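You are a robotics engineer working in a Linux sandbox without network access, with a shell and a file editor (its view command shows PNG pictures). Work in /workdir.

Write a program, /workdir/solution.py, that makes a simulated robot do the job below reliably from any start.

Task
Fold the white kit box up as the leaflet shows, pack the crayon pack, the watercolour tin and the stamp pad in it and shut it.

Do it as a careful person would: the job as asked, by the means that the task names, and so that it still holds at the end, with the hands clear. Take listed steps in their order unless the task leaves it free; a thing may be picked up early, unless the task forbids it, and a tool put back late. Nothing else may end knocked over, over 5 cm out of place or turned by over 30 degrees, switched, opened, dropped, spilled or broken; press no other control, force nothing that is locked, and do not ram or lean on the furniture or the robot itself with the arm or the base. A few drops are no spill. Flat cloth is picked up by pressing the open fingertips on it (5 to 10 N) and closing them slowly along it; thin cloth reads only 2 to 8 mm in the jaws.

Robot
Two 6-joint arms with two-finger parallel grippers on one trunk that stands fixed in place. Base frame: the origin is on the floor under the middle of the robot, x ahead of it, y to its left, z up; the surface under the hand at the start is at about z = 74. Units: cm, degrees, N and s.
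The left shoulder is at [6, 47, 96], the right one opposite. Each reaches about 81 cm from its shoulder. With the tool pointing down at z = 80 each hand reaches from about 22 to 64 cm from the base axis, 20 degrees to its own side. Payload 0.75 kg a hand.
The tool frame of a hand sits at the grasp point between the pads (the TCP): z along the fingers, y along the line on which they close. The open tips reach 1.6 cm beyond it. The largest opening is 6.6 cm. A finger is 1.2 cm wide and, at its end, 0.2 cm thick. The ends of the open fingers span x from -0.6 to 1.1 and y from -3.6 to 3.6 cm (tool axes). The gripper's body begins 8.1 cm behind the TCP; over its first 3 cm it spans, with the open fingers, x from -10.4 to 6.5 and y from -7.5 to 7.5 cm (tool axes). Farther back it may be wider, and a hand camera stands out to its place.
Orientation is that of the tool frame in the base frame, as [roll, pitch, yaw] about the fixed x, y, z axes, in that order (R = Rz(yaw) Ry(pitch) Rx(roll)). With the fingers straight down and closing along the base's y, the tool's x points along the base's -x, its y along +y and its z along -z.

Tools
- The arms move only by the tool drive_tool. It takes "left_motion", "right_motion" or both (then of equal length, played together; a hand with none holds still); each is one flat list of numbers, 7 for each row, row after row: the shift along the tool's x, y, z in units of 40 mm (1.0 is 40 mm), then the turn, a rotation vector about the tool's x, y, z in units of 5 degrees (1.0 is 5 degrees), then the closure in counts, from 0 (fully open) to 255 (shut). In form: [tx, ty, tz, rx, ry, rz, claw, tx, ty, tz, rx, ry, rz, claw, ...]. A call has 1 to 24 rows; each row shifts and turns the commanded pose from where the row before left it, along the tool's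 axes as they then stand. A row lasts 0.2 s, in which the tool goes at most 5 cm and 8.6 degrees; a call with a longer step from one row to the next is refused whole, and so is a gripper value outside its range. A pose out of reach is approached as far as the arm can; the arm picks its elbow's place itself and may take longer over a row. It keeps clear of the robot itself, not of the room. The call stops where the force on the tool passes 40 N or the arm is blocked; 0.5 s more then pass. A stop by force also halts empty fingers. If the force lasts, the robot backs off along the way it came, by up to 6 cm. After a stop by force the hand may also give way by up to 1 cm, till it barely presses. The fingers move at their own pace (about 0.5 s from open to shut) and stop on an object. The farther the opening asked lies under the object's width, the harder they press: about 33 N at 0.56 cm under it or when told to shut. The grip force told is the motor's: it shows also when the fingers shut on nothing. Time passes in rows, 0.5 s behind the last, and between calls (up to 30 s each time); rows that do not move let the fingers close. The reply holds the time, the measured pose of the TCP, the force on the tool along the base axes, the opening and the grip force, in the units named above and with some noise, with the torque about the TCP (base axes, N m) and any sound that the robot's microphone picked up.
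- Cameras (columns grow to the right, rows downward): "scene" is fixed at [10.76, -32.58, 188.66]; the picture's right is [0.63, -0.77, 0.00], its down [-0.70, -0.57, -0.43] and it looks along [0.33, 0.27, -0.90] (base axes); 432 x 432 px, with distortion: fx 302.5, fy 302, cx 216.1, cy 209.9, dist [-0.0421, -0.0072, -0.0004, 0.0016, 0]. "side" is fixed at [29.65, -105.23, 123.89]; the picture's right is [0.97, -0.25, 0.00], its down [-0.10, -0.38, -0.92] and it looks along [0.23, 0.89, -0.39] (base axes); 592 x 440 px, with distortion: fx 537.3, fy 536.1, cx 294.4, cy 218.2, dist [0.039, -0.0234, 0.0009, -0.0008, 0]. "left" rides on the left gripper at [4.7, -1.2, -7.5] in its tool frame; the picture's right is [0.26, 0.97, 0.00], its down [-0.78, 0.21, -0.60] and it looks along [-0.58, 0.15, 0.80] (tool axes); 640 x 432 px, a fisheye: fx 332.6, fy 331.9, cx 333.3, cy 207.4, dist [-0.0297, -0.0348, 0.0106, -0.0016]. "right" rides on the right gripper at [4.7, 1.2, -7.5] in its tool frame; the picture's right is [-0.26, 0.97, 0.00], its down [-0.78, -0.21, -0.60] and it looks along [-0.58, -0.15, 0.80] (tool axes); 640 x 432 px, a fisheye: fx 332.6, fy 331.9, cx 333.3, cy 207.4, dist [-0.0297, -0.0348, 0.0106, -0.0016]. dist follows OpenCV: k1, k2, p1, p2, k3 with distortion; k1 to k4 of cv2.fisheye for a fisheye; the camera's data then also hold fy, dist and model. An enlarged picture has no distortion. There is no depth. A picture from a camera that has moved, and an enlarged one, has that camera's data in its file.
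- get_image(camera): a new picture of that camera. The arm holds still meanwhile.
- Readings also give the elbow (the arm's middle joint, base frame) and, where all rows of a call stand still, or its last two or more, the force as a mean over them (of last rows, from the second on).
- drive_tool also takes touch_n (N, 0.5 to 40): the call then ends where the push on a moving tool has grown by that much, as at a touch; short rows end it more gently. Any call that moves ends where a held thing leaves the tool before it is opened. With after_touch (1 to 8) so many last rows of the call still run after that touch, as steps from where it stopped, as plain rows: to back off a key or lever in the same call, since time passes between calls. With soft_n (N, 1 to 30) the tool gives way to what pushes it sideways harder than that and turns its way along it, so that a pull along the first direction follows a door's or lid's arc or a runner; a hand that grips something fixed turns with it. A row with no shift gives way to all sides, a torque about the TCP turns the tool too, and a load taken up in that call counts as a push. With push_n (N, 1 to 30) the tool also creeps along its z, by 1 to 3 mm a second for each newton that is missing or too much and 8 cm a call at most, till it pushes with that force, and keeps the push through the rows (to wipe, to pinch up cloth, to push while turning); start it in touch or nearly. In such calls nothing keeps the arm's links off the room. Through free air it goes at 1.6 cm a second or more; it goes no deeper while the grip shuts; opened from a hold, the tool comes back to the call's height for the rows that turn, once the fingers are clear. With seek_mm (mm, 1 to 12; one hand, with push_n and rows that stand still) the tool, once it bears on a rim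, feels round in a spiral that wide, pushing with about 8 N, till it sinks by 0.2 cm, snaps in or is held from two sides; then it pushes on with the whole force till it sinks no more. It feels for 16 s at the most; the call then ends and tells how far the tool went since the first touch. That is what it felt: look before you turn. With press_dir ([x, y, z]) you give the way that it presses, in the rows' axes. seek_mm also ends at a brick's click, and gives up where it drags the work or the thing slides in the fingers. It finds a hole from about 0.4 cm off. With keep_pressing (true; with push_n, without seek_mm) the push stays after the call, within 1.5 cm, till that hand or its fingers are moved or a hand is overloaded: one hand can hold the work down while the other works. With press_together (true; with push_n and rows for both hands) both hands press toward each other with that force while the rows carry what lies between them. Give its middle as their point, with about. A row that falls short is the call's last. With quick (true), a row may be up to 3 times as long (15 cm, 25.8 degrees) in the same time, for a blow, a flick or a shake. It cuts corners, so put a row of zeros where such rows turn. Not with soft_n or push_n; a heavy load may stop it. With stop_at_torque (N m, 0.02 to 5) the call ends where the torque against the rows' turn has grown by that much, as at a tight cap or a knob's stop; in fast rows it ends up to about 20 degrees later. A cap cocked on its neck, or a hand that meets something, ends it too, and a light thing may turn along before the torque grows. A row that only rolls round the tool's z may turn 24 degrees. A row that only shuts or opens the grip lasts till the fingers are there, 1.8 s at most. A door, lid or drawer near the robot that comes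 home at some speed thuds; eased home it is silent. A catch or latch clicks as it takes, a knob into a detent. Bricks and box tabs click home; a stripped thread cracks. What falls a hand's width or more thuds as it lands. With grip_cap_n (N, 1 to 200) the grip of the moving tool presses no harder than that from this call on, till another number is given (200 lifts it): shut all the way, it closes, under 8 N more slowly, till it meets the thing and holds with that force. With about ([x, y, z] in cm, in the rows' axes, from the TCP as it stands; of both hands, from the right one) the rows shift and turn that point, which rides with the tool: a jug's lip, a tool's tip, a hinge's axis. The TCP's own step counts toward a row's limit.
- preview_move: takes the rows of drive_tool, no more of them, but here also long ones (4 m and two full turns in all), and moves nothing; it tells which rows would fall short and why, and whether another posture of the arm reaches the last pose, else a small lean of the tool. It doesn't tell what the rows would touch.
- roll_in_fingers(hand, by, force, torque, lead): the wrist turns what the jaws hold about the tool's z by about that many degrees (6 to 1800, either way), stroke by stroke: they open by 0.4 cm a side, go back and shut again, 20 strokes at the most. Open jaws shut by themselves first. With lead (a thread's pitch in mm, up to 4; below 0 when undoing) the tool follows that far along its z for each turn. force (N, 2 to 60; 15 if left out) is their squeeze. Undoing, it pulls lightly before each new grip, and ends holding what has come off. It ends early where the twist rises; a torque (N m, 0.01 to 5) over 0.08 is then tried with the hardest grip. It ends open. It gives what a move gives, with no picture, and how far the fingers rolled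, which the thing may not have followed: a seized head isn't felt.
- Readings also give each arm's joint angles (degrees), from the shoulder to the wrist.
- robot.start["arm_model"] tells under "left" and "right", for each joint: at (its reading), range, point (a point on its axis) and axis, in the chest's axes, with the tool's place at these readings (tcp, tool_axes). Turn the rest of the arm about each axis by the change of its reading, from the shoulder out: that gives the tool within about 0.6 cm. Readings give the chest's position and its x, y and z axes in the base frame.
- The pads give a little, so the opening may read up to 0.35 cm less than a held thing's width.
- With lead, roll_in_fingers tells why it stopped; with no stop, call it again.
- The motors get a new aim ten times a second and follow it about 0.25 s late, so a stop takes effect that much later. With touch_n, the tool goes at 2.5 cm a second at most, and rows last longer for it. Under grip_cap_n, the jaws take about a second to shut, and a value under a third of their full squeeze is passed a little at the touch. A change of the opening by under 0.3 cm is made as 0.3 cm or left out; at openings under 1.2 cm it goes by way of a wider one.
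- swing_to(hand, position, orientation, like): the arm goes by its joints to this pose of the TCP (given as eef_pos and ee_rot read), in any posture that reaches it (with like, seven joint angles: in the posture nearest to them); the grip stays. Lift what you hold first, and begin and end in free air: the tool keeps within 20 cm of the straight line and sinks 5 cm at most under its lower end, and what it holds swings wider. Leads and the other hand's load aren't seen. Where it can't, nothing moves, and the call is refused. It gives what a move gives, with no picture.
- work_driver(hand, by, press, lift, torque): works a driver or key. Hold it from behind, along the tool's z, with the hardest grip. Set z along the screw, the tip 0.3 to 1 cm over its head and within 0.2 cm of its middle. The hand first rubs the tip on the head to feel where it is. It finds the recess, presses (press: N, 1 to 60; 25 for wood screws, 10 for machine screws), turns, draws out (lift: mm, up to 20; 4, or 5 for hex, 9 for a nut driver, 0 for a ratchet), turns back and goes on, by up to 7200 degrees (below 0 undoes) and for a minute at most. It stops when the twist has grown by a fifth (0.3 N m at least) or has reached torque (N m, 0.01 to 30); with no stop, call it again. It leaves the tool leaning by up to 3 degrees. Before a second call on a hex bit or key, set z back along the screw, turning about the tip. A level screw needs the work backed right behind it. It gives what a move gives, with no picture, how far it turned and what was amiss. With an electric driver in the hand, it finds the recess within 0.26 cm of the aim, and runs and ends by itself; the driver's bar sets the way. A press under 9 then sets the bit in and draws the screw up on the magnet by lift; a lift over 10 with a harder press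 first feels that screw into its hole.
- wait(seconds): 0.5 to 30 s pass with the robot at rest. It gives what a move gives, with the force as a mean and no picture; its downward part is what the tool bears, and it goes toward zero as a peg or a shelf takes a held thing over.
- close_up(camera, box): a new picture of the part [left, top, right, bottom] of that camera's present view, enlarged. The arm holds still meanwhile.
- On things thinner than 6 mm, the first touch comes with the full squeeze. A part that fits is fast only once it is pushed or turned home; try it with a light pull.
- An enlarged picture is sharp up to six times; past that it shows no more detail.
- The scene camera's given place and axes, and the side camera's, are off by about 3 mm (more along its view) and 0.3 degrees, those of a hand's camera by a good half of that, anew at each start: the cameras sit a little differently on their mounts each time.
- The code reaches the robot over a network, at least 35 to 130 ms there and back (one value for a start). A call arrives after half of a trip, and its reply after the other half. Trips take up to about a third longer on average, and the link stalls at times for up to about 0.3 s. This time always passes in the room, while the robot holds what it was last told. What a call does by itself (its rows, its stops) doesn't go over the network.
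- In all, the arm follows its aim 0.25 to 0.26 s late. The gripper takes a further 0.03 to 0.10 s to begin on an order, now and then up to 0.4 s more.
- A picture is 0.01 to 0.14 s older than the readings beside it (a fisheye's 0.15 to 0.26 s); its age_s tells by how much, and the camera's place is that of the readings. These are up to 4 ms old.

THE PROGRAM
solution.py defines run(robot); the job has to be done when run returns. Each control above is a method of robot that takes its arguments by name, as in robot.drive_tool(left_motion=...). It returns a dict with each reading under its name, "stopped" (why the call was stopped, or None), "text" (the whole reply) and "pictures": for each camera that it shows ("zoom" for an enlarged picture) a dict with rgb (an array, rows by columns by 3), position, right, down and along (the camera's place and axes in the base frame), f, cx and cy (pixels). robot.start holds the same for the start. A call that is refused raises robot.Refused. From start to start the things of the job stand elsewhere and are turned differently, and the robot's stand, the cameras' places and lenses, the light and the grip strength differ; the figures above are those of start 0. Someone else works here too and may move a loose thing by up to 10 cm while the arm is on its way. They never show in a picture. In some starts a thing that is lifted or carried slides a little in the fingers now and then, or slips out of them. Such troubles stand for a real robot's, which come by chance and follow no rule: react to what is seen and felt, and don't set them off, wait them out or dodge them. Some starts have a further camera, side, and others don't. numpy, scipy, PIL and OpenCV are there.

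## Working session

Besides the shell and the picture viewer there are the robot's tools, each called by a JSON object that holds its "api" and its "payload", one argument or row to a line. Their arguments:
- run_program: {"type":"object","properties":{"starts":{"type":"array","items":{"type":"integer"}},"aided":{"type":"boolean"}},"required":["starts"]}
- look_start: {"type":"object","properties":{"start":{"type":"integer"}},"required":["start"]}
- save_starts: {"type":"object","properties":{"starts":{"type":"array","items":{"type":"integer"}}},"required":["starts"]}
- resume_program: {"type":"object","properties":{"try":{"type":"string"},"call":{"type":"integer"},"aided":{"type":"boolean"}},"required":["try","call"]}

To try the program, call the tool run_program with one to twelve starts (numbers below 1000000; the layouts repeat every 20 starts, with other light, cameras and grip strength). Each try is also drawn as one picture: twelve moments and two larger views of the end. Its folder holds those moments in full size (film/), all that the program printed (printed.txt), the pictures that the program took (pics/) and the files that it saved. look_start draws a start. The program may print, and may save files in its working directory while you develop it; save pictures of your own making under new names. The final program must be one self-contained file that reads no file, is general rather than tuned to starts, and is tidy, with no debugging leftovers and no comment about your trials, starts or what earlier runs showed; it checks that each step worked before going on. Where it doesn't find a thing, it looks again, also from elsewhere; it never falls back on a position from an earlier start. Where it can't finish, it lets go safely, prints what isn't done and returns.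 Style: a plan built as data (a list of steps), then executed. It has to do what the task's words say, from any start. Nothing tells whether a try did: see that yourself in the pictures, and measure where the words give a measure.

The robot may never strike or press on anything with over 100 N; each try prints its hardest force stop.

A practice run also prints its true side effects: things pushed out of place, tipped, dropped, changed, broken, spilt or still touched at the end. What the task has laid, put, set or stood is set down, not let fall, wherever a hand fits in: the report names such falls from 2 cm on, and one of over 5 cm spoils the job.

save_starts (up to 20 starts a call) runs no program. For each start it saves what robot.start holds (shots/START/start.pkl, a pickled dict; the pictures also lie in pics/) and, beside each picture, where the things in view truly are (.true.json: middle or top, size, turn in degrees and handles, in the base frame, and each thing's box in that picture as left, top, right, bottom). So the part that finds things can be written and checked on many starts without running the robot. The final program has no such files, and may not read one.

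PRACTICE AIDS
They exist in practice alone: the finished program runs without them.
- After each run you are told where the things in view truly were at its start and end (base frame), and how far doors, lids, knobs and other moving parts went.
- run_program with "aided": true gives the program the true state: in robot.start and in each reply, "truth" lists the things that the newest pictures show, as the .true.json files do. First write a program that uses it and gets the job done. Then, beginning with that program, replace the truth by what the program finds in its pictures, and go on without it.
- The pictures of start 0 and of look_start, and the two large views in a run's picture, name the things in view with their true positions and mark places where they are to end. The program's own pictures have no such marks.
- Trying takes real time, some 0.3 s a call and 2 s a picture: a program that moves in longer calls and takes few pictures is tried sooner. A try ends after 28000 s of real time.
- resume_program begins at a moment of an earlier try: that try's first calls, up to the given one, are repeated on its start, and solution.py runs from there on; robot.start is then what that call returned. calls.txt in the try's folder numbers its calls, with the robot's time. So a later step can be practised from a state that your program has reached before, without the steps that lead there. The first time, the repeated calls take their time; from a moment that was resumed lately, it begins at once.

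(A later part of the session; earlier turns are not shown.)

```bash
cd /workdir && cat solution.py && ls dev && wc -l dev/*.py
```

```text
import sys; sys.path.insert(0,'/workdir/dev')
from lid import *
def run(robot): runner(robot,main,('/workdir/runs/059_start4',258))
def main(c):
    m=c.look('',M.flat(38.6,2.4,31,**TRAY))
    travel(c,'left',PARK['left'],m)
    m=tip2(c,m,(38,-5,20),(34,-7,50)); travel(c,'right',at([38,-30,98],aim(45,55),0),m)
    hold2(c,m); m=c.look('L',m)
    m=fold(c,m,'flap',(-5,-31.3),(0,-1),-38,1,122)
    m=fold(c,m,'Nw',(-11.5,-22),(-1,0),35,1,120)
    m=crack(c,m,'Nw')
__pycache__
box.py
ctl.py
dry.py
fitk.py
geo.py
lib0.py
lid.py
mont.py
opt.py
rect.py
scan.py
steps.py
   82 dev/box.py
  264 dev/ctl.py
   33 dev/dry.py
   23 dev/fitk.py
   75 dev/geo.py
   21 dev/lib0.py
   51 dev/lid.py
   15 dev/mont.py
   53 dev/opt.py
   14 dev/rect.py
   39 dev/scan.py
  131 dev/steps.py
  801 total
```

```bash
cd /workdir && cat dev/geo.py dev/box.py dev/ctl.py
```

```text
import numpy as np, cv2, json
from scipy.spatial.transform import Rotation as Rot
from scipy.spatial import ConvexHull
def rot(axis,deg):
    a=np.asarray(axis,float); return Rot.from_rotvec(a/np.linalg.norm(a)*np.radians(deg)).as_matrix()
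X,Y,Z=np.eye(3)
def rpy(r): return Rot.from_euler('xyz',r,degrees=True).as_matrix()
SH={'left':np.array([6,47,96.]),'right':np.array([6,-47,96.])}
L1,OFF,L2,L3=30.594,11.31,30.0,20.0
def fk(h,q):
    s=1 if h=='right' else -1
    q1,q2,q4,q5,q6,q7=q
    R=rot(Z,s*q1); e=SH[h]+R@rot(Y,q2+OFF)@Z*L1
    R=R@rot(Y,q2+q4); w=e+R@Z*L2
    R=R@rot(Z,s*q5)@rot(Y,q6)@rot(Z,s*q7)
    return w+R@Z*L3,R,e,w
def ik(h,p,R,near=None):
    s=1 if h=='right' else -1
    w=p-R[:,2]*L3-SH[h]; hd=np.degrees(np.arctan2(w[1],w[0])); r=np.hypot(w[0],w[1]); d=np.linalg.norm(w)
    c=(d*d-L1*L1-L2*L2)/(2*L1*L2)
    if c>1: return None
    b=np.arccos(c); a=np.arctan2(r,w[2])-np.arctan2(L2*np.sin(b),L1+L2*np.cos(b))
    q2=np.degrees(a)-OFF; q4=np.degrees(b)+OFF
    M=(rot(Z,hd)@rot(Y,q2+q4)).T@R
    q6=np.degrees(np.arccos(np.clip(M[2,2],-1,1))); q5=np.degrees(np.arctan2(M[1,2],M[0,2])); q7=np.degrees(np.arctan2(M[2,1],-M[2,0]))
    wrap=lambda a:(a+180)%360-180
    sols=[np.array([s*hd,q2,q4,s*q5,q6,s*q7]),np.array([s*hd,q2,q4,wrap(s*q5+180),-q6,wrap(s*q7+180)])]
    if near is None: return sols[0]
    return min(sols,key=lambda q:np.abs(q-near).sum())
def box_pts(x,y,z): return np.array([[a,b,c] for a in x for b in y for c in z],float)
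FING=np.array([[-0.2,0,1.6],[0.85,0,1.6],[-0.2,0.2,1.6],[0.85,0.2,1.6],
  [-2.6,0,-3.2],[-2.6,1.9,-3.2],[1.9,0,-3.2],[1.9,1.9,-3.2],
  [3.1,0.4,-5.0],[3.1,2.7,-5.0],[-3.7,0,-6.5],[-3.7,2.7,-6.5],[3.1,0.4,-6.5],[3.1,2.7,-6.5],
  [-3.7,0,-8.2],[-3.7,2.7,-8.2],[1.5,0,-8.2],[1.5,2.7,-8.2]])
def hand_parts(w,h='right'):
    a=FING+[0,w/2,0]; b=a*[1,-1,1]
    s=1 if h=='right' else -1
    return [a,b,box_pts([-3.2,1.6],[-7.5,7.5],[-7.2,-10.6]),box_pts([-2.4,2.4],[-2.2,2.2],[-10.6,-22]),
       box_pts([-11.2,-6.3],[-2.2,2.2],[-9.8,-14]),box_pts([3.9,6.4],[s*1.2-1.1,s*1.2+1.1],[-7.2,-9.6])]
def project(c,P):
    d=np.array(P,float)-np.array(c['position'])
    x=d@np.array(c['right']);y=d@np.array(c['down']);z=d@np.array(c['along'])
    k=c.get('dist'); f=c['f']; fy=c.get('fy',f)
    if k is None: a,b=x/z,y/z
    elif c['model']=='fisheye':
        r=np.hypot(x,y)+1e-9; t=np.arctan2(r,z); td=t*(1+k[0]*t**2+k[1]*t**4+k[2]*t**6+k[3]*t**8); a,b=x/r*td,y/r*td
    else:
        x,y=x/z,y/z; r2=x*x+y*y; g=1+k[0]*r2+k[1]*r2**2+k[4]*r2**3
        a=x*g+2*k[2]*x*y+k[3]*(r2+2*x*x); b=y*g+k[2]*(r2+2*y*y)+2*k[3]*x*y
    return np.stack([a*f+c['cx'],b*fy+c['cy']],-1)
def load(p):
    from PIL import Image
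    p=p[:-4] if p.endswith('.png') else p
    c=json.load(open(p+'.json')); c['rgb']=np.array(Image.open(p+'.png').convert('RGB'))
    for k in ['position','right','down','along']: c[k]=np.array(c[k])
    return c
_H={}
def hull(pts):
    H=ConvexHull(pts); E=set()
    for s in H.simplices:
        for i in range(3): E.add(tuple(sorted((s[i],s[(i+1)%3]))))
    S=[pts[a]+(pts[b]-pts[a])*t for a,b in E for t in np.linspace(0,1,max(2,int(np.linalg.norm(pts[a]-pts[b])/0.7)+1))]
    return np.unique(np.round(H.equations,5),axis=0),np.unique(np.round(S,2),axis=0)
def hand_hulls(w,h):
    k=(round(w,1),h)
    if k not in _H: _H[k]=[hull(p) for p in hand_parts(k[0],h)]
    return _H[k]
PARTS=['f+','f-','body','wrist','d405','cam']
def pts_to_hand(P,h,p,R,w):
    L=(P-p)@R; return [float((L@E[:,:3].T+E[:,3]).max(1).min()) for E,S in hand_hulls(w,h)]
def hand_pts(h,p,R,w): return np.vstack([S for E,S in hand_hulls(w,h)])@R.T+p
def clearance(L,Rr):
    a=pts_to_hand(hand_pts('right',*Rr),'left',*L); b=pts_to_hand(hand_pts('left',*L),'right',*Rr)
    return round(min(min(a),min(b)),1),PARTS[int(np.argmin(a))],PARTS[int(np.argmin(b))]
def width(g): return 6.6*(1-g/255)
import numpy as np
from geo import *
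def _sym(half): return [(u,v) for u,v in half]+[(-u,v) for u,v in half[::-1]]
EAR=[(9.65,7.82),(14.6,7.82),(14.6,11.7),(13.5,13.7),(9.65,13.7)]
WING=[(8.95,-14.1),(11.6,-15.6),(13.55,-19.0),(13.55,-26.5),(8.95,-28.1)]
PAN={'base':(None,(0,0),(1,0),_sym([(9.4,-8.15),(9.4,8.15)])),
 'front':('base',(0,8.15),(1,0),_sym([(9.4,8.15),(9.4,13.46)])),
 'top':('front',(0,13.46),(1,0),_sym([(9.1,13.46),(9.1,14.12)])),
 'inner':('top',(0,14.12),(1,0),_sym([(9.1,14.12),(8.9,19.1)])),
 'back':('base',(0,-8.15),(-1,0),_sym([(9.3,-8.15),(9.3,-13.47)])),
 'lid':('back',(0,-13.47),(-1,0),_sym([(8.95,-13.47),(8.95,-28.75)])),
 'flap':('lid',(0,-28.75),(-1,0),_sym([(8.6,-28.75),(7.3,-33.4)]))}
for n,s in(('N',-1),('F',1)):
    PAN[n]=('base',(9.4*s,0),(0,-s),[(9.4*s,-7.85),(14.72*s,-7.85),(14.72*s,7.85),(9.4*s,7.85)])
    PAN[n+'f']=(n,(0,7.82),(1,0),[(u*s,v) for u,v in EAR])
    PAN[n+'b']=(n,(0,-7.82),(-1,0),[(u*s,-v) for u,v in EAR])
    PAN[n+'w']=('lid',(8.95*s,0),(0,-s),[(u*s,v) for u,v in WING])
TRUTH={'right side':('N',(-12.06,0),(-9.4,0)),'left side':('F',(12.06,0),(9.4,0)),'right front ear':('Nf',(-12.05,10.76),(-12.12,7.82)),'right back ear':('Nb',(-12.05,-10.76),(-12.12,-7.82)),
 'left front ear':('Ff',(12.05,10.76),(12.12,7.82)),'left back ear':('Fb',(12.05,-10.76),(12.12,-7.82)),'front wall':('front',(0,10.82),(0,8.15)),'wall top':('top',(0,13.8),(0,13.46)),
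 'inner wall':('inner',(0,16.74),(0,14.12)),'back wall':('back',(0,-10.82),(0,-8.15)),'lid':('lid',(0,-21.14),(0,-13.47)),'right lid wing':('Nw',(-11,-21.47),(-8.95,-21.15)),'left lid wing':('Fw',(11,-21.47),(8.95,-21.15))}
class M:
    """box state: o (middle of the base, mid thickness), B, angles"""
    def __init__(s,o,B,a=None): s.o=np.array(o,float); s.B=B; s.a=dict(a or {})
    @staticmethod
    def flat(x,y,th,**a): return M([x,y,74.14],rot(Z,th),a)
    def w(s,**a): return M(s.o,s.B,{**s.a,**a})
    @property
    def th(s): return np.degrees(np.arctan2(s.B[1,0],s.B[0,0]))
    def T(s,k):
        par,pv,ax,_=PAN[k]
        if par is None: return s.B,s.o
        R,t=s.T(par); H=rot([*ax,0],s.a.get(k,0)); pv=np.array([*pv,0.])
        return R@H,t+R@(pv-H@pv)
    def pt(s,k,u,v,z=0): R,t=s.T(k); return t+R@np.array([u,v,z],float)
    def __call__(s,u,v,z=0): return s.o+s.B@np.array([u,v,z],float)
    def d(s,u,v,z): return s.B@np.array([u,v,z],float)
    def loc(s,P,k='base'): R,t=s.T(k); return (np.array(P)-t)@R
    def poly(s,k): R,t=s.T(k); return np.array([[u,v,0] for u,v in PAN[k][3]])@R.T+t
    def cloud(s,k): R,t=s.T(k); return CLOUD[k]@R.T+t
    def moved(s,R,about,d=(0,0,0)): return M(about+R@(s.o-about)+d,R@s.B,s.a)
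    def brief(s,o):
        if o is None: return str(s)
        return f"o {np.round(s.o,1)} th {s.th:.0f} up {np.round(np.degrees(np.arcsin(s.B[2,:2])))} "+' '.join(f'{k}={v:.0f}' for k,v in s.a.items() if abs(v-o.a.get(k,0))>0.9)
    def __str__(s):
        return f"o {np.round(s.o,1)} th {s.th:.1f} up {np.round(np.degrees(np.arcsin(s.B[2,:2])))} "+' '.join(f'{k}={v:.0f}' for k,v in s.a.items() if abs(v)>0.9)
def _cloud(p,step=0.8):
    p=np.array(p,np.float32); out=[]
    for a,b in zip(p,np.roll(p,-1,0)): out+=list(a+(b-a)*np.linspace(0,1,int(np.linalg.norm(b-a)/step)+2)[:-1,None])
    for u in np.arange(p[:,0].min()+.7,p[:,0].max(),1.4):
        for v in np.arange(p[:,1].min()+.7,p[:,1].max(),1.4):
            if cv2.pointPolygonTest(p,(float(u),float(v)),False)>0: out.append((u,v))
    return np.array([[u,v,0] for u,v in out],float)
CLOUD={k:_cloud(v[3]) for k,v in PAN.items()}
def from_truth(truth,fresh):
    a={}
    for n,t in truth.items():
        if 'now' in t: a[TRUTH[n][0] if n in TRUTH else 'flap']=t['now']
    m=M([0,0,0],np.eye(3),a); A=[];Bp=[]
    def chain(k): return k=='base' or (any(TRUTH.get(n,[0])[0]==k for n in fresh) and chain(PAN[k][0]))
    for n in fresh:
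        t=truth[n]
        if n=='white kit box' and 'centre' in t and t.get('size',[0,0,0])[2]<0.5: A.append(np.zeros(3)); Bp.append(t['centre'])
        if n in TRUTH:
            k,ce,pv=TRUTH[n]
            if chain(PAN[k][0]) and 'pivot' in t: A.append(m.pt(k,*pv)); Bp.append(t['pivot'])
            if chain(k) and 'centre' in t: A.append(m.pt(k,*ce)); Bp.append(t['centre'])
    A=np.array(A);Bp=np.array(Bp,float)
    R=Rot.align_vectors(Bp-Bp.mean(0),A-A.mean(0))[0].as_matrix(); o=Bp.mean(0)-R@A.mean(0)
    res=np.abs(A@R.T+o-Bp).max()
    if res>0.25: print('  truth residual',res)
    return M(o,R,a)
def box_gap(m,h,p,R,g,skip=()):
    """smallest distance hand <-> panels"""
    best=(99,)
    for k in PAN:
        if k in skip: continue
        d=pts_to_hand(m.cloud(k),h,p,R,width(g)); best=min(best,(round(min(d),1),k,PARTS[int(np.argmin(d))]))
    return best
def room_gap(h,p,R,g,edge=24.3):
    P=hand_pts(h,p,R,width(g))
    def bx(lo,hi): return np.maximum(np.array(lo)-P,P-np.array(hi)).max(1).min()
    return min((round(bx([edge,-64,70],[110,55,74]),1),'table'),(round(bx([-40,-70,81.5],[18,70,83.3]),1),'platform'),(round(bx([64,-18,74],[90,20,85]),1),'tub'),(round(bx([63,-60,74],[90,-17,98]),1),'leaflet'))
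import numpy as np, pickle, re, os
from geo import *
from box import *
TIP=np.array([0.3,0,1.6])
def unit(a): a=np.asarray(a,float); return a/np.linalg.norm(a)
def frame(z,y):
    z=unit(z); y=np.asarray(y,float); y=unit(y-z*(y@z)); return np.column_stack([np.cross(y,z),y,z])
def aim(heading,elev,roll=0):
    """tool pointing toward heading, elev below horizontal; roll 0: closing axis horizontal, big camera on top"""
    return rot(Z,heading)@rot(Y,90+elev)@rot(Z,roll)
LO=np.array([-175,-104,2,-175,-105,-175]); HI=np.array([175,70,178,175,126,175])
def runner(robot,main,state=None):
    import sys,traceback
    c=Ctl(robot,state); old=sys.stdout; sys.stdout=open('out.txt','w')
    try: main(c)
    except Exception: traceback.print_exc(file=sys.stdout)
    finally: c.save(); sys.stdout.close(); sys.stdout=old
class Ctl:
    def __init__(s,robot,state=None):
        s.robot=robot; s.r=robot.start; s.log=[]; s.n=0
        s.cams={k:v for k,v in robot.start.get('pictures',{}).items() if k in('scene','side')}
        s.cmd={h:s.meas(h) for h in('left','right')}; s.g={'left':0,'right':0}; s.truth={}
        if state:
            d=pickle.load(open(state[0]+'/log.pkl','rb')); e=[x for x in d['log'] if x['n']<=state[1]][-1]
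            s.cmd=e['cmd']; s.g=e['g']; s.cams=d['cams']; s.n=state[1]; s.truth=e['truth']; s.log=[x for x in d['log'] if x['n']<=state[1]]
        s.see(robot.start)
    def see(s,r):
        for t in r.get('truth',[]) or []: s.truth[t['name'].replace('white kit box ','')]=t
        if r.get('truth'): s.fresh=[t['name'].replace('white kit box ','') for t in r['truth']]
    def look(s,tag='',exp=None,cam='scene'):
        if exp is not None and type(s.robot).__name__=='Fake': return exp
        s.image(cam); m=from_truth(s.truth,s.fresh); print(f'[{s.n}]',tag,m.brief(getattr(s,'last',None))); s.last=m; return m
    def save(s): pickle.dump({'log':s.log,'cams':s.cams},open('log.pkl','wb'))
    def rec(s,r):
        s.n+=1; s.see(r)
        s.log.append({'n':s.n,'cmd':dict(s.cmd),'g':dict(s.g),'truth':dict(s.truth),'fresh':getattr(s,'fresh',[]),'r':{k:v for k,v in r.items() if k not in('pictures','truth')}})
    def meas(s,h): return np.array(s.r[h+'_eef_pos']),rpy(s.r[h+'_ee_rot'])
    def q(s,h): return np.array(s.r[h+'_joint angles'])[[0,1,3,4,5,6]]
    def tip(s,h,off=TIP): p,R=s.meas(h); return p+R@off
    def rows(s,h,way,v,w):
        p,R=s.cmd[h]; g=s.g[h]; out=[]
        for k in way:
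            p1,R1=np.array(k[0],float),k[1]; g1=k[2] if len(k)>2 and k[2] is not None else g
            rv=Rot.from_matrix(R.T@R1).as_rotvec()
            n=max(1,int(np.ceil(max(np.linalg.norm(p1-p)/v,np.degrees(np.linalg.norm(rv))/w)-1e-6)))
            for i in range(1,n+1): out.append((p+(p1-p)*i/n,R@Rot.from_rotvec(rv*i/n).as_matrix(),g1))
            p,R,g=p1,R1,g1
        return out
    def go(s,left=None,right=None,v=3.0,w=7.0,**kw):
        P={h:s.rows(h,x,v,w) for h,x in(('left',left),('right',right)) if x}
        n=max(len(x) for x in P.values())
        for h in P: P[h]+=[P[h][-1]]*(n-len(P[h]))
        for it in range(4):
            bad=set()
            for h in P:
                q=s.q(h)
                for i,(p1,R1,g) in enumerate(P[h]):
                    q1=ik(h,p1,R1,q)
                    if q1 is None: break
                    if np.abs(q1-q).max()>20 and i: bad.add(i)
                    q=q1
            if not bad: break
            for h in P:
                for i in sorted(bad,reverse=True):
                    a,b=P[h][i-1],P[h][i]
                    P[h].insert(i,((a[0]+b[0])/2,a[1]@Rot.from_rotvec(Rot.from_matrix(a[1].T@b[1]).as_rotvec()/2).as_matrix(),b[2]))
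            n=len(P[h])
        for h in P:
            q=s.q(h)
            for p1,R1,g in P[h]:
                q1=ik(h,p1,R1,q)
                if q1 is None or (q1<LO).any() or (q1>HI).any() or np.abs(q1-q).max()>45: raise RuntimeError(f'path {h} {np.round(p1,1)} {np.round(q)} -> {q1}')
                q=q1
        st=lambda h,i:(P[h][i][0],P[h][i][1],width(P[h][i][2])) if h in P else (*s.cmd[h],width(s.g[h]))
        cl=min(clearance(st('left',i),st('right',i)) for i in sorted(set(list(range(0,n,2))+[n-1])))
        if cl[0]<2: print('  CLOSE',s.n+1,cl)
        for h in P:
            rg=min(room_gap(h,*x) for x in P[h][::2]+P[h][-1:])
            if rg[0]<0.5 and rg[1]!='table' or rg[0]<-2: print('  CLOSE room',s.n+1,h,rg)
        for i in range(0,n,24):
            a={}; prev={}
            for h in P:
                p,R=s.cmd[h]; prev[h]=[(p,R,s.g[h])]+P[h][i:i+24]; rows=[]
                for p1,R1,g in P[h][i:i+24]:
                    rows+=list(R.T@(p1-p)/4)+list(Rot.from_matrix(R.T@R1).as_rotvec(degrees=True)/5)+[g]; p,R=p1,R1
                a[h+'_motion']=[float(x) for x in rows]
            r=s.robot.drive_tool(**a,**kw); s.r=r
            for h in P: s.cmd[h]=prev[h][-1][:2]; s.g[h]=prev[h][-1][2]
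            if r['stopped']:
                print('  STOP',r['stopped'][:110])
                m=re.search(r'row (\d+)',r['stopped'])
                for h in P:
                    k=min(int(m.group(1)),len(prev[h])-1) if m else len(prev[h])-1
                    a0,a1=prev[h][k-1],prev[h][k]; d=a1[0]-a0[0]; pm=s.meas(h)[0]
                    s.cmd[h]=(a0[0]+d*((pm-a0[0])@d)/(d@d) if d@d>1e-8 else a1[0],a1[1]); s.g[h]=a1[2]
                    if 'now the measured' in r['stopped']: s.cmd[h]=s.meas(h)
                for h in('left','right'):
                    if h not in P and 'now the measured' in r['stopped']:
                        if 'held thing left' in r['stopped']: P[h]=[(*s.cmd[h],s.g[h])]*n
                        s.cmd[h]=s.meas(h)
            extra=[l for l in r['text'].split('\n') if not re.match(r'(t:|left_|right_|chest|left joints|right joints|stopped|stops so far|$)',l)]
            if any(extra): print('  TXT',' | '.join(extra)[:300])
            s.rec(r)
            if 'out of reach' in r['text']: raise RuntimeError('reach')
            if r['stopped'] and 'held thing left' in r['stopped'] and i+k<n: return s.go(**{h:P[h][i+k:] for h in P},v=4.9,w=8.5,**kw)
            if r['stopped'] and 'held thing left' in r['stopped']: return s.go(**{h:P[h][-1:] for h in P},v=4.9,w=8.5,**kw)
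            if r['stopped']: return False
        return True
    def show(s,h,tag=''):
        p,R=s.meas(h); pc,Rc=s.cmd[h]
        print(f"[{s.n}] {tag} {h[0]} tip {np.round(s.tip(h),2)} err {np.round(p+R@TIP-pc-Rc@TIP,2)} F {s.r[h+'_force']} w {s.r[h+'_width']} q {np.round(s.q(h)).astype(int)}")
    def zoom(s,cam,P,half):
        c=s.cams[cam]; q=project(c,P); z=(np.array(P)-c['position'])@c['along']; h=half*c['f']/z
        H,W=c['rgb'].shape[:2]; hw=h*W/H
        r=s.robot.close_up(camera=cam,box=[int(max(0,q[0]-hw)),int(max(0,q[1]-h)),int(min(W,q[0]+hw)),int(min(H,q[1]+h))]); s.rec(r); return r['pictures']['zoom']
    def image(s,cam):
        r=s.robot.get_image(camera=cam); s.rec(r); return r['pictures'][cam]
    def wait(s,t): s.r=s.robot.wait(seconds=t); s.rec(s.r)
    def angles(s,tag=''):
        r=s.truth; b=r['white kit box']
        print(f'[{s.n}]',s.r['t'],tag,b['centre'],b['yaw'],b['tilt'],{k.replace('right ','N').replace('left ','F'):t['now'] for k,t in r.items() if 'now' in t and abs(t['now'])>0.9})
def at(P,R,g=None,off=TIP): return (np.array(P,float)-R@off,R,g)
np.set_printoptions(suppress=True,linewidth=200)
def shift(c,h,d,g=None,**kw):
    p,R=c.cmd[h]; return c.go(**{h:[(p+np.array(d,float),R,g)]},**kw)
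def settle(c,h,P,R,off=TIP,g=None,mask=(1,1,1),n=3,tol=0.12):
    c.go(**{h:[at(P,R,g,off)]})
    for i in range(n):
        e=(np.array(P)-c.tip(h,off))*mask
        if np.abs(e).max()<tol: break
        shift(c,h,e)
def land(c,h,off=TIP,extra=0.0,step=0.25,fz=7.0):
    """step down till the tip stops following"""
    zs=[c.tip(h,off)[2]]
    for i in range(24):
        shift(c,h,[0,0,-step]); zs.append(c.tip(h,off)[2])
        if zs[-2]-zs[-1]<0.35*step and c.r[h+'_force'][2]>fz: break
    print('  land',h,np.round(np.array(zs)-74,2),c.r[h+'_force'])
    if extra: shift(c,h,[0,0,-extra])
    return zs[-1]
def preview(c,h,way):
    p,R=c.cmd[h]; rows=[]
    for p1,R1,g in c.rows(h,way,30,60):
        rows+=list(R.T@(p1-p)/4)+list(Rot.from_matrix(R.T@R1).as_rotvec(degrees=True)/5)+[g]; p,R=p1,R1
    r=c.robot.preview_move(**{h+'_motion':[float(x) for x in rows]}); c.rec(r); return r['text']
class Box:
    def __init__(s,c):
        b=c.truth['white kit box']; s.th=(b['yaw']+360)%360-180; s.B=rot(Z,s.th); s.o=np.array(b['centre'][:2]+[74.0])
    def __call__(s,u,v,z): return s.o+s.B@np.array([u,v,z],float)
    def loc(s,P): return np.round((P-s.o)@s.B,2)
    def d(s,u,v,z): return s.B@np.array([u,v,z],float)
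def grip_frame(h,z,n,cam=None):
    """tool along z, closing along n; big camera (-x) toward cam"""
    R=frame(z,n)
    if cam is not None and -R[:,0]@cam<0: R=R@rot(Z,180)
    return R
def lowest(h,p,R,g): return round(hand_pts(h,p,R,width(g))[:,2].min()-74,1)
def press(c,tg,lag=1.6):
    """tg: hand -> (point on surface, R, off). Press so that the command lies `lag` under the tip."""
    c.go(**{h:[at(P+Z*2,R,None,o),at(P-Z*0.6,R,None,o)] for h,(P,R,o) in tg.items()},v=1.5)
    for i in range(3):
        d={h:lag-(c.meas(h)[0]-c.cmd[h][0])[2] for h in tg}
        if max(abs(x) for x in d.values())<0.2: break
        c.go(**{h:[(c.cmd[h][0]-Z*d[h],c.cmd[h][1])] for h in tg})
def both(c,tg,n=None,**kw):
    """move hands along straight lines in the same number of rows"""
    n=n or max(int(np.ceil(max(np.linalg.norm(t[0]-c.cmd[h][0])/kw.get('v',3),np.degrees(Rot.from_matrix(c.cmd[h][1].T@t[1]).magnitude())/7))) for h,t in tg.items())
    way={}
    for h,t in tg.items():
        p,R=c.cmd[h]; rv=Rot.from_matrix(R.T@t[1]).as_rotvec()
        way[h]=[(p+(t[0]-p)*i/n,R@Rot.from_rotvec(rv*i/n).as_matrix(),t[2] if len(t)>2 else None) for i in range(1,n+1)]
    kw['v']=4.9; return c.go(**way,w=8.5,**kw)
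class Pose(Box):
    def __init__(s,x,y,th): s.th=th; s.B=rot(Z,th); s.o=np.array([x,y,74.0])
def panels(c):
    for k,t in c.truth.items():
        if 'centre' in t and ('now' in t or k=='white kit box'): print('    ',k,t['centre'],t.get('now'),t.get('axis',t.get('tilt')))
def pinch(m,k,uv,out,g=255,skew=0,cam=1):
    """tool in the panel's plane, pointing against 'out' (flat coords), tips at uv; y along cam*normal"""
    R,t=m.T(k); z=R@rot(Z,skew)@np.array([-out[0],-out[1],0.])
    return at(m.pt(k,*uv),frame(z,R[:,2]*cam),g)
def drag(c,G):
    RL=aim(-40,78); RR=aim(40,80); a=(0,15.5,0.15); b=(0,-29.5,0.15); W=c.look()
    both(c,{'left':at(W(*a)+Z*8,RL,255),'right':at(W(*b)+Z*8,RR,255)})
    press(c,{'left':(W(*a),RL,TIP),'right':(W(*b),RR,TIP)},lag=1.25)
    c.show('left'); c.show('right')
    for i in range(6):
        W=c.look()
        print('   ',[(np.round(W.loc(c.tip(h)),1),c.r[h+'_force']) for h in('left','right')])
        d={h:(G(*W.loc(c.tip(h)))-c.tip(h))*[1,1,0] for h in('left','right')}
        if max(np.linalg.norm(x) for x in d.values())<0.4: break
        both(c,{h:(c.cmd[h][0]+d[h],c.cmd[h][1]) for h in d},v=1.5)
    both(c,{h:(c.meas(h)[0]-Z*0.5,c.cmd[h][1]) for h in d})
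    both(c,{h:(c.cmd[h][0]+Z*7,c.cmd[h][1]) for h in d}); return c.look('dragged')
def lift(c,hands,up=7):
    both(c,{h:(c.meas(h)[0]-Z*0.5,c.cmd[h][1]) for h in hands})
    both(c,{h:(c.cmd[h][0]+Z*up,c.cmd[h][1]) for h in hands})

def margins(h,way,q=None):
    """worst margins along a list of (p,R,g): joint limit, elbow bend, wrist bend, room"""
    out=[999,999,999,(99,)]; qs=[]
    for p,R,g in way:
        q=ik(h,p,R,q)
        if q is None: return None
        qs.append(q); out=[min(out[0],np.minimum(q-LO,HI-q).min()),min(out[1],q[2]-OFF),min(out[2],abs(q[4])),min(out[3],room_gap(h,p,R,g))]
    return [round(float(x)) for x in out[:3]]+[out[3],np.round(qs[0]).astype(int),np.round(qs[-1]).astype(int)]
def carry(c,h,m0,ms,**kw):
    """move the hand so that a rigidly held box goes from state m0 through the states ms (held panel k)"""
    k=kw.pop('k','base'); R0,t0=m0.T(k); p,R=c.cmd[h]; pl,Rl=(p-t0)@R0,R0.T@R
    c.go(**{h:[(m.T(k)[1]+m.T(k)[0]@pl,m.T(k)[0]@Rl) for m in ms]},**kw); return ms[-1]
def reach(c,h,T,n=2,tol=0.25):
    c.go(**{h:[T]})
    for i in range(n):
        e=T[0]-c.meas(h)[0]
        if np.abs(e).max()<tol: break
        shift(c,h,e)
def grip(c,h,g,**kw): p,R=c.cmd[h]; c.go(**{h:[(p,R,g)]*3},**kw); print(f'[{c.n}] grip',h,g,c.r[h+'_width'],c.r[h+'_force'])
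def where(c,h,m,k):
    R,t=m.T(k); p,Rm=c.meas(h); print(f'   {h} tip on {k}',np.round(m.loc(c.tip(h),k),1),'z',np.round(R.T@Rm[:,2],2),'y',np.round(R.T@Rm[:,1],2),'F',c.r[h+'_force'],'err',np.round(p-c.cmd[h][0],1))
def back(c,h,d,g=None,**kw): p,R=c.cmd[h]; c.go(**{h:[(p-R[:,2]*d,R,g)]},**kw)

def branches(h,p,R):
    q=ik(h,p,R)
    if q is None: return []
    wrap=lambda a:(a+180)%360-180
    return [x for x in(q,np.array([*q[:3],wrap(q[3]+180),-q[4],wrap(q[5]+180)])) if (x>LO).all() and (x<HI).all()]
def branch(h,way):
    """joint angles at way[0] from which the whole way can be followed best"""
    best=(-99,None)
    for q0 in branches(h,*way[0][:2]):
        q=q0; mg=99
        for w in way:
            q1=ik(h,w[0],w[1],q)
            if q1 is None or np.abs(q1-q).max()>170: mg=-50; break
            q=q1; mg=min(mg,np.minimum(q-LO,HI-q).min())
        mg=min(mg,20)+(q0[4]>0)*8*(mg>8)
        if mg>best[0]: best=(mg,q0)
    return best[1]
def gap(c,h,p,R,g,m):
    o='left' if h=='right' else 'right'; a=(p,R,width(g)); b=(*c.cmd[o],width(c.g[o]))
    return min(room_gap(h,p,R,g)[0],clearance(*((a,b) if h=='left' else (b,a)))[0],box_gap(m,h,p,R,g)[0] if m else 9,hand_pts(h,p,R,width(g))[:,2].min()-75 if p[1]>15 else 9)
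def travel(c,h,T,m=None,q1=None):
    """joint-space move through free air"""
    p1,R1,g=T; g=c.g[h] if g is None else g; p0,R0=c.cmd[h]; q0=ik(h,p0,R0,c.q(h))
    if q1 is None: q1=min(branches(h,p1,R1),key=lambda q:np.abs(q-q0).sum()+200*(q[4]*q0[4]<0))
    need=min(2.5,gap(c,h,p0,R0,g,m)-0.2,gap(c,h,p1,R1,g,m)-0.2); best=(-99,)
    for up in(0,5,10,16):
        qs=[q0]+([ik(h,p0+Z*max(up/2,p1[2]+up-p0[2]),R0,q0),ik(h,p1+Z*max(up/2,p0[2]+up-p1[2]),R1,q1)] if up else [])+[q1]
        qs=[q for q in qs if q is not None and (q>LO).all() and (q<HI).all()]; path=[]
        for a,b in zip(qs,qs[1:]):
            n=int(max(np.abs(b-a).max()/6,np.linalg.norm(fk(h,a)[0]-fk(h,b)[0])/3))+1
            path+=[a+(b-a)*(i+1)/n for i in range(n)]
        way=[(*fk(h,q)[:2],g) for q in path]; cl=min(gap(c,h,*w,m) for w in way[::2])
        if cl>best[0]: best=(cl,way,up)
        if cl>=need: break
    if best[0]<min(need,1.5): print('  CLOSE travel',c.n+1,h,best[0],need)
    if q0[4]*q1[4]<0:
        print('  CLOSE wrist flip',h,np.round(q0),np.round(q1))
        if type(c.robot).__name__!='Fake': return swing(c,h,(p1,R1,g),q1)
    return c.go(**{h:best[1]},v=4.5,w=8.4)

def swing(c,h,T,q):
    c.r=c.robot.swing_to(hand=h,position=[float(x) for x in T[0]],orientation=[float(x) for x in Rot.from_matrix(T[1]).as_euler('xyz',degrees=True)],like=[float(x) for x in np.insert(q,2,0)])
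    c.cmd[h]=T[:2]; c.rec(c.r); print('  swing',np.round(c.q(h)),np.round(c.meas(h)[0]-T[0],1),c.r['stopped'],'|',c.r['text'].split('\n')[-1][:200]); c.go(**{h:[T]})
```

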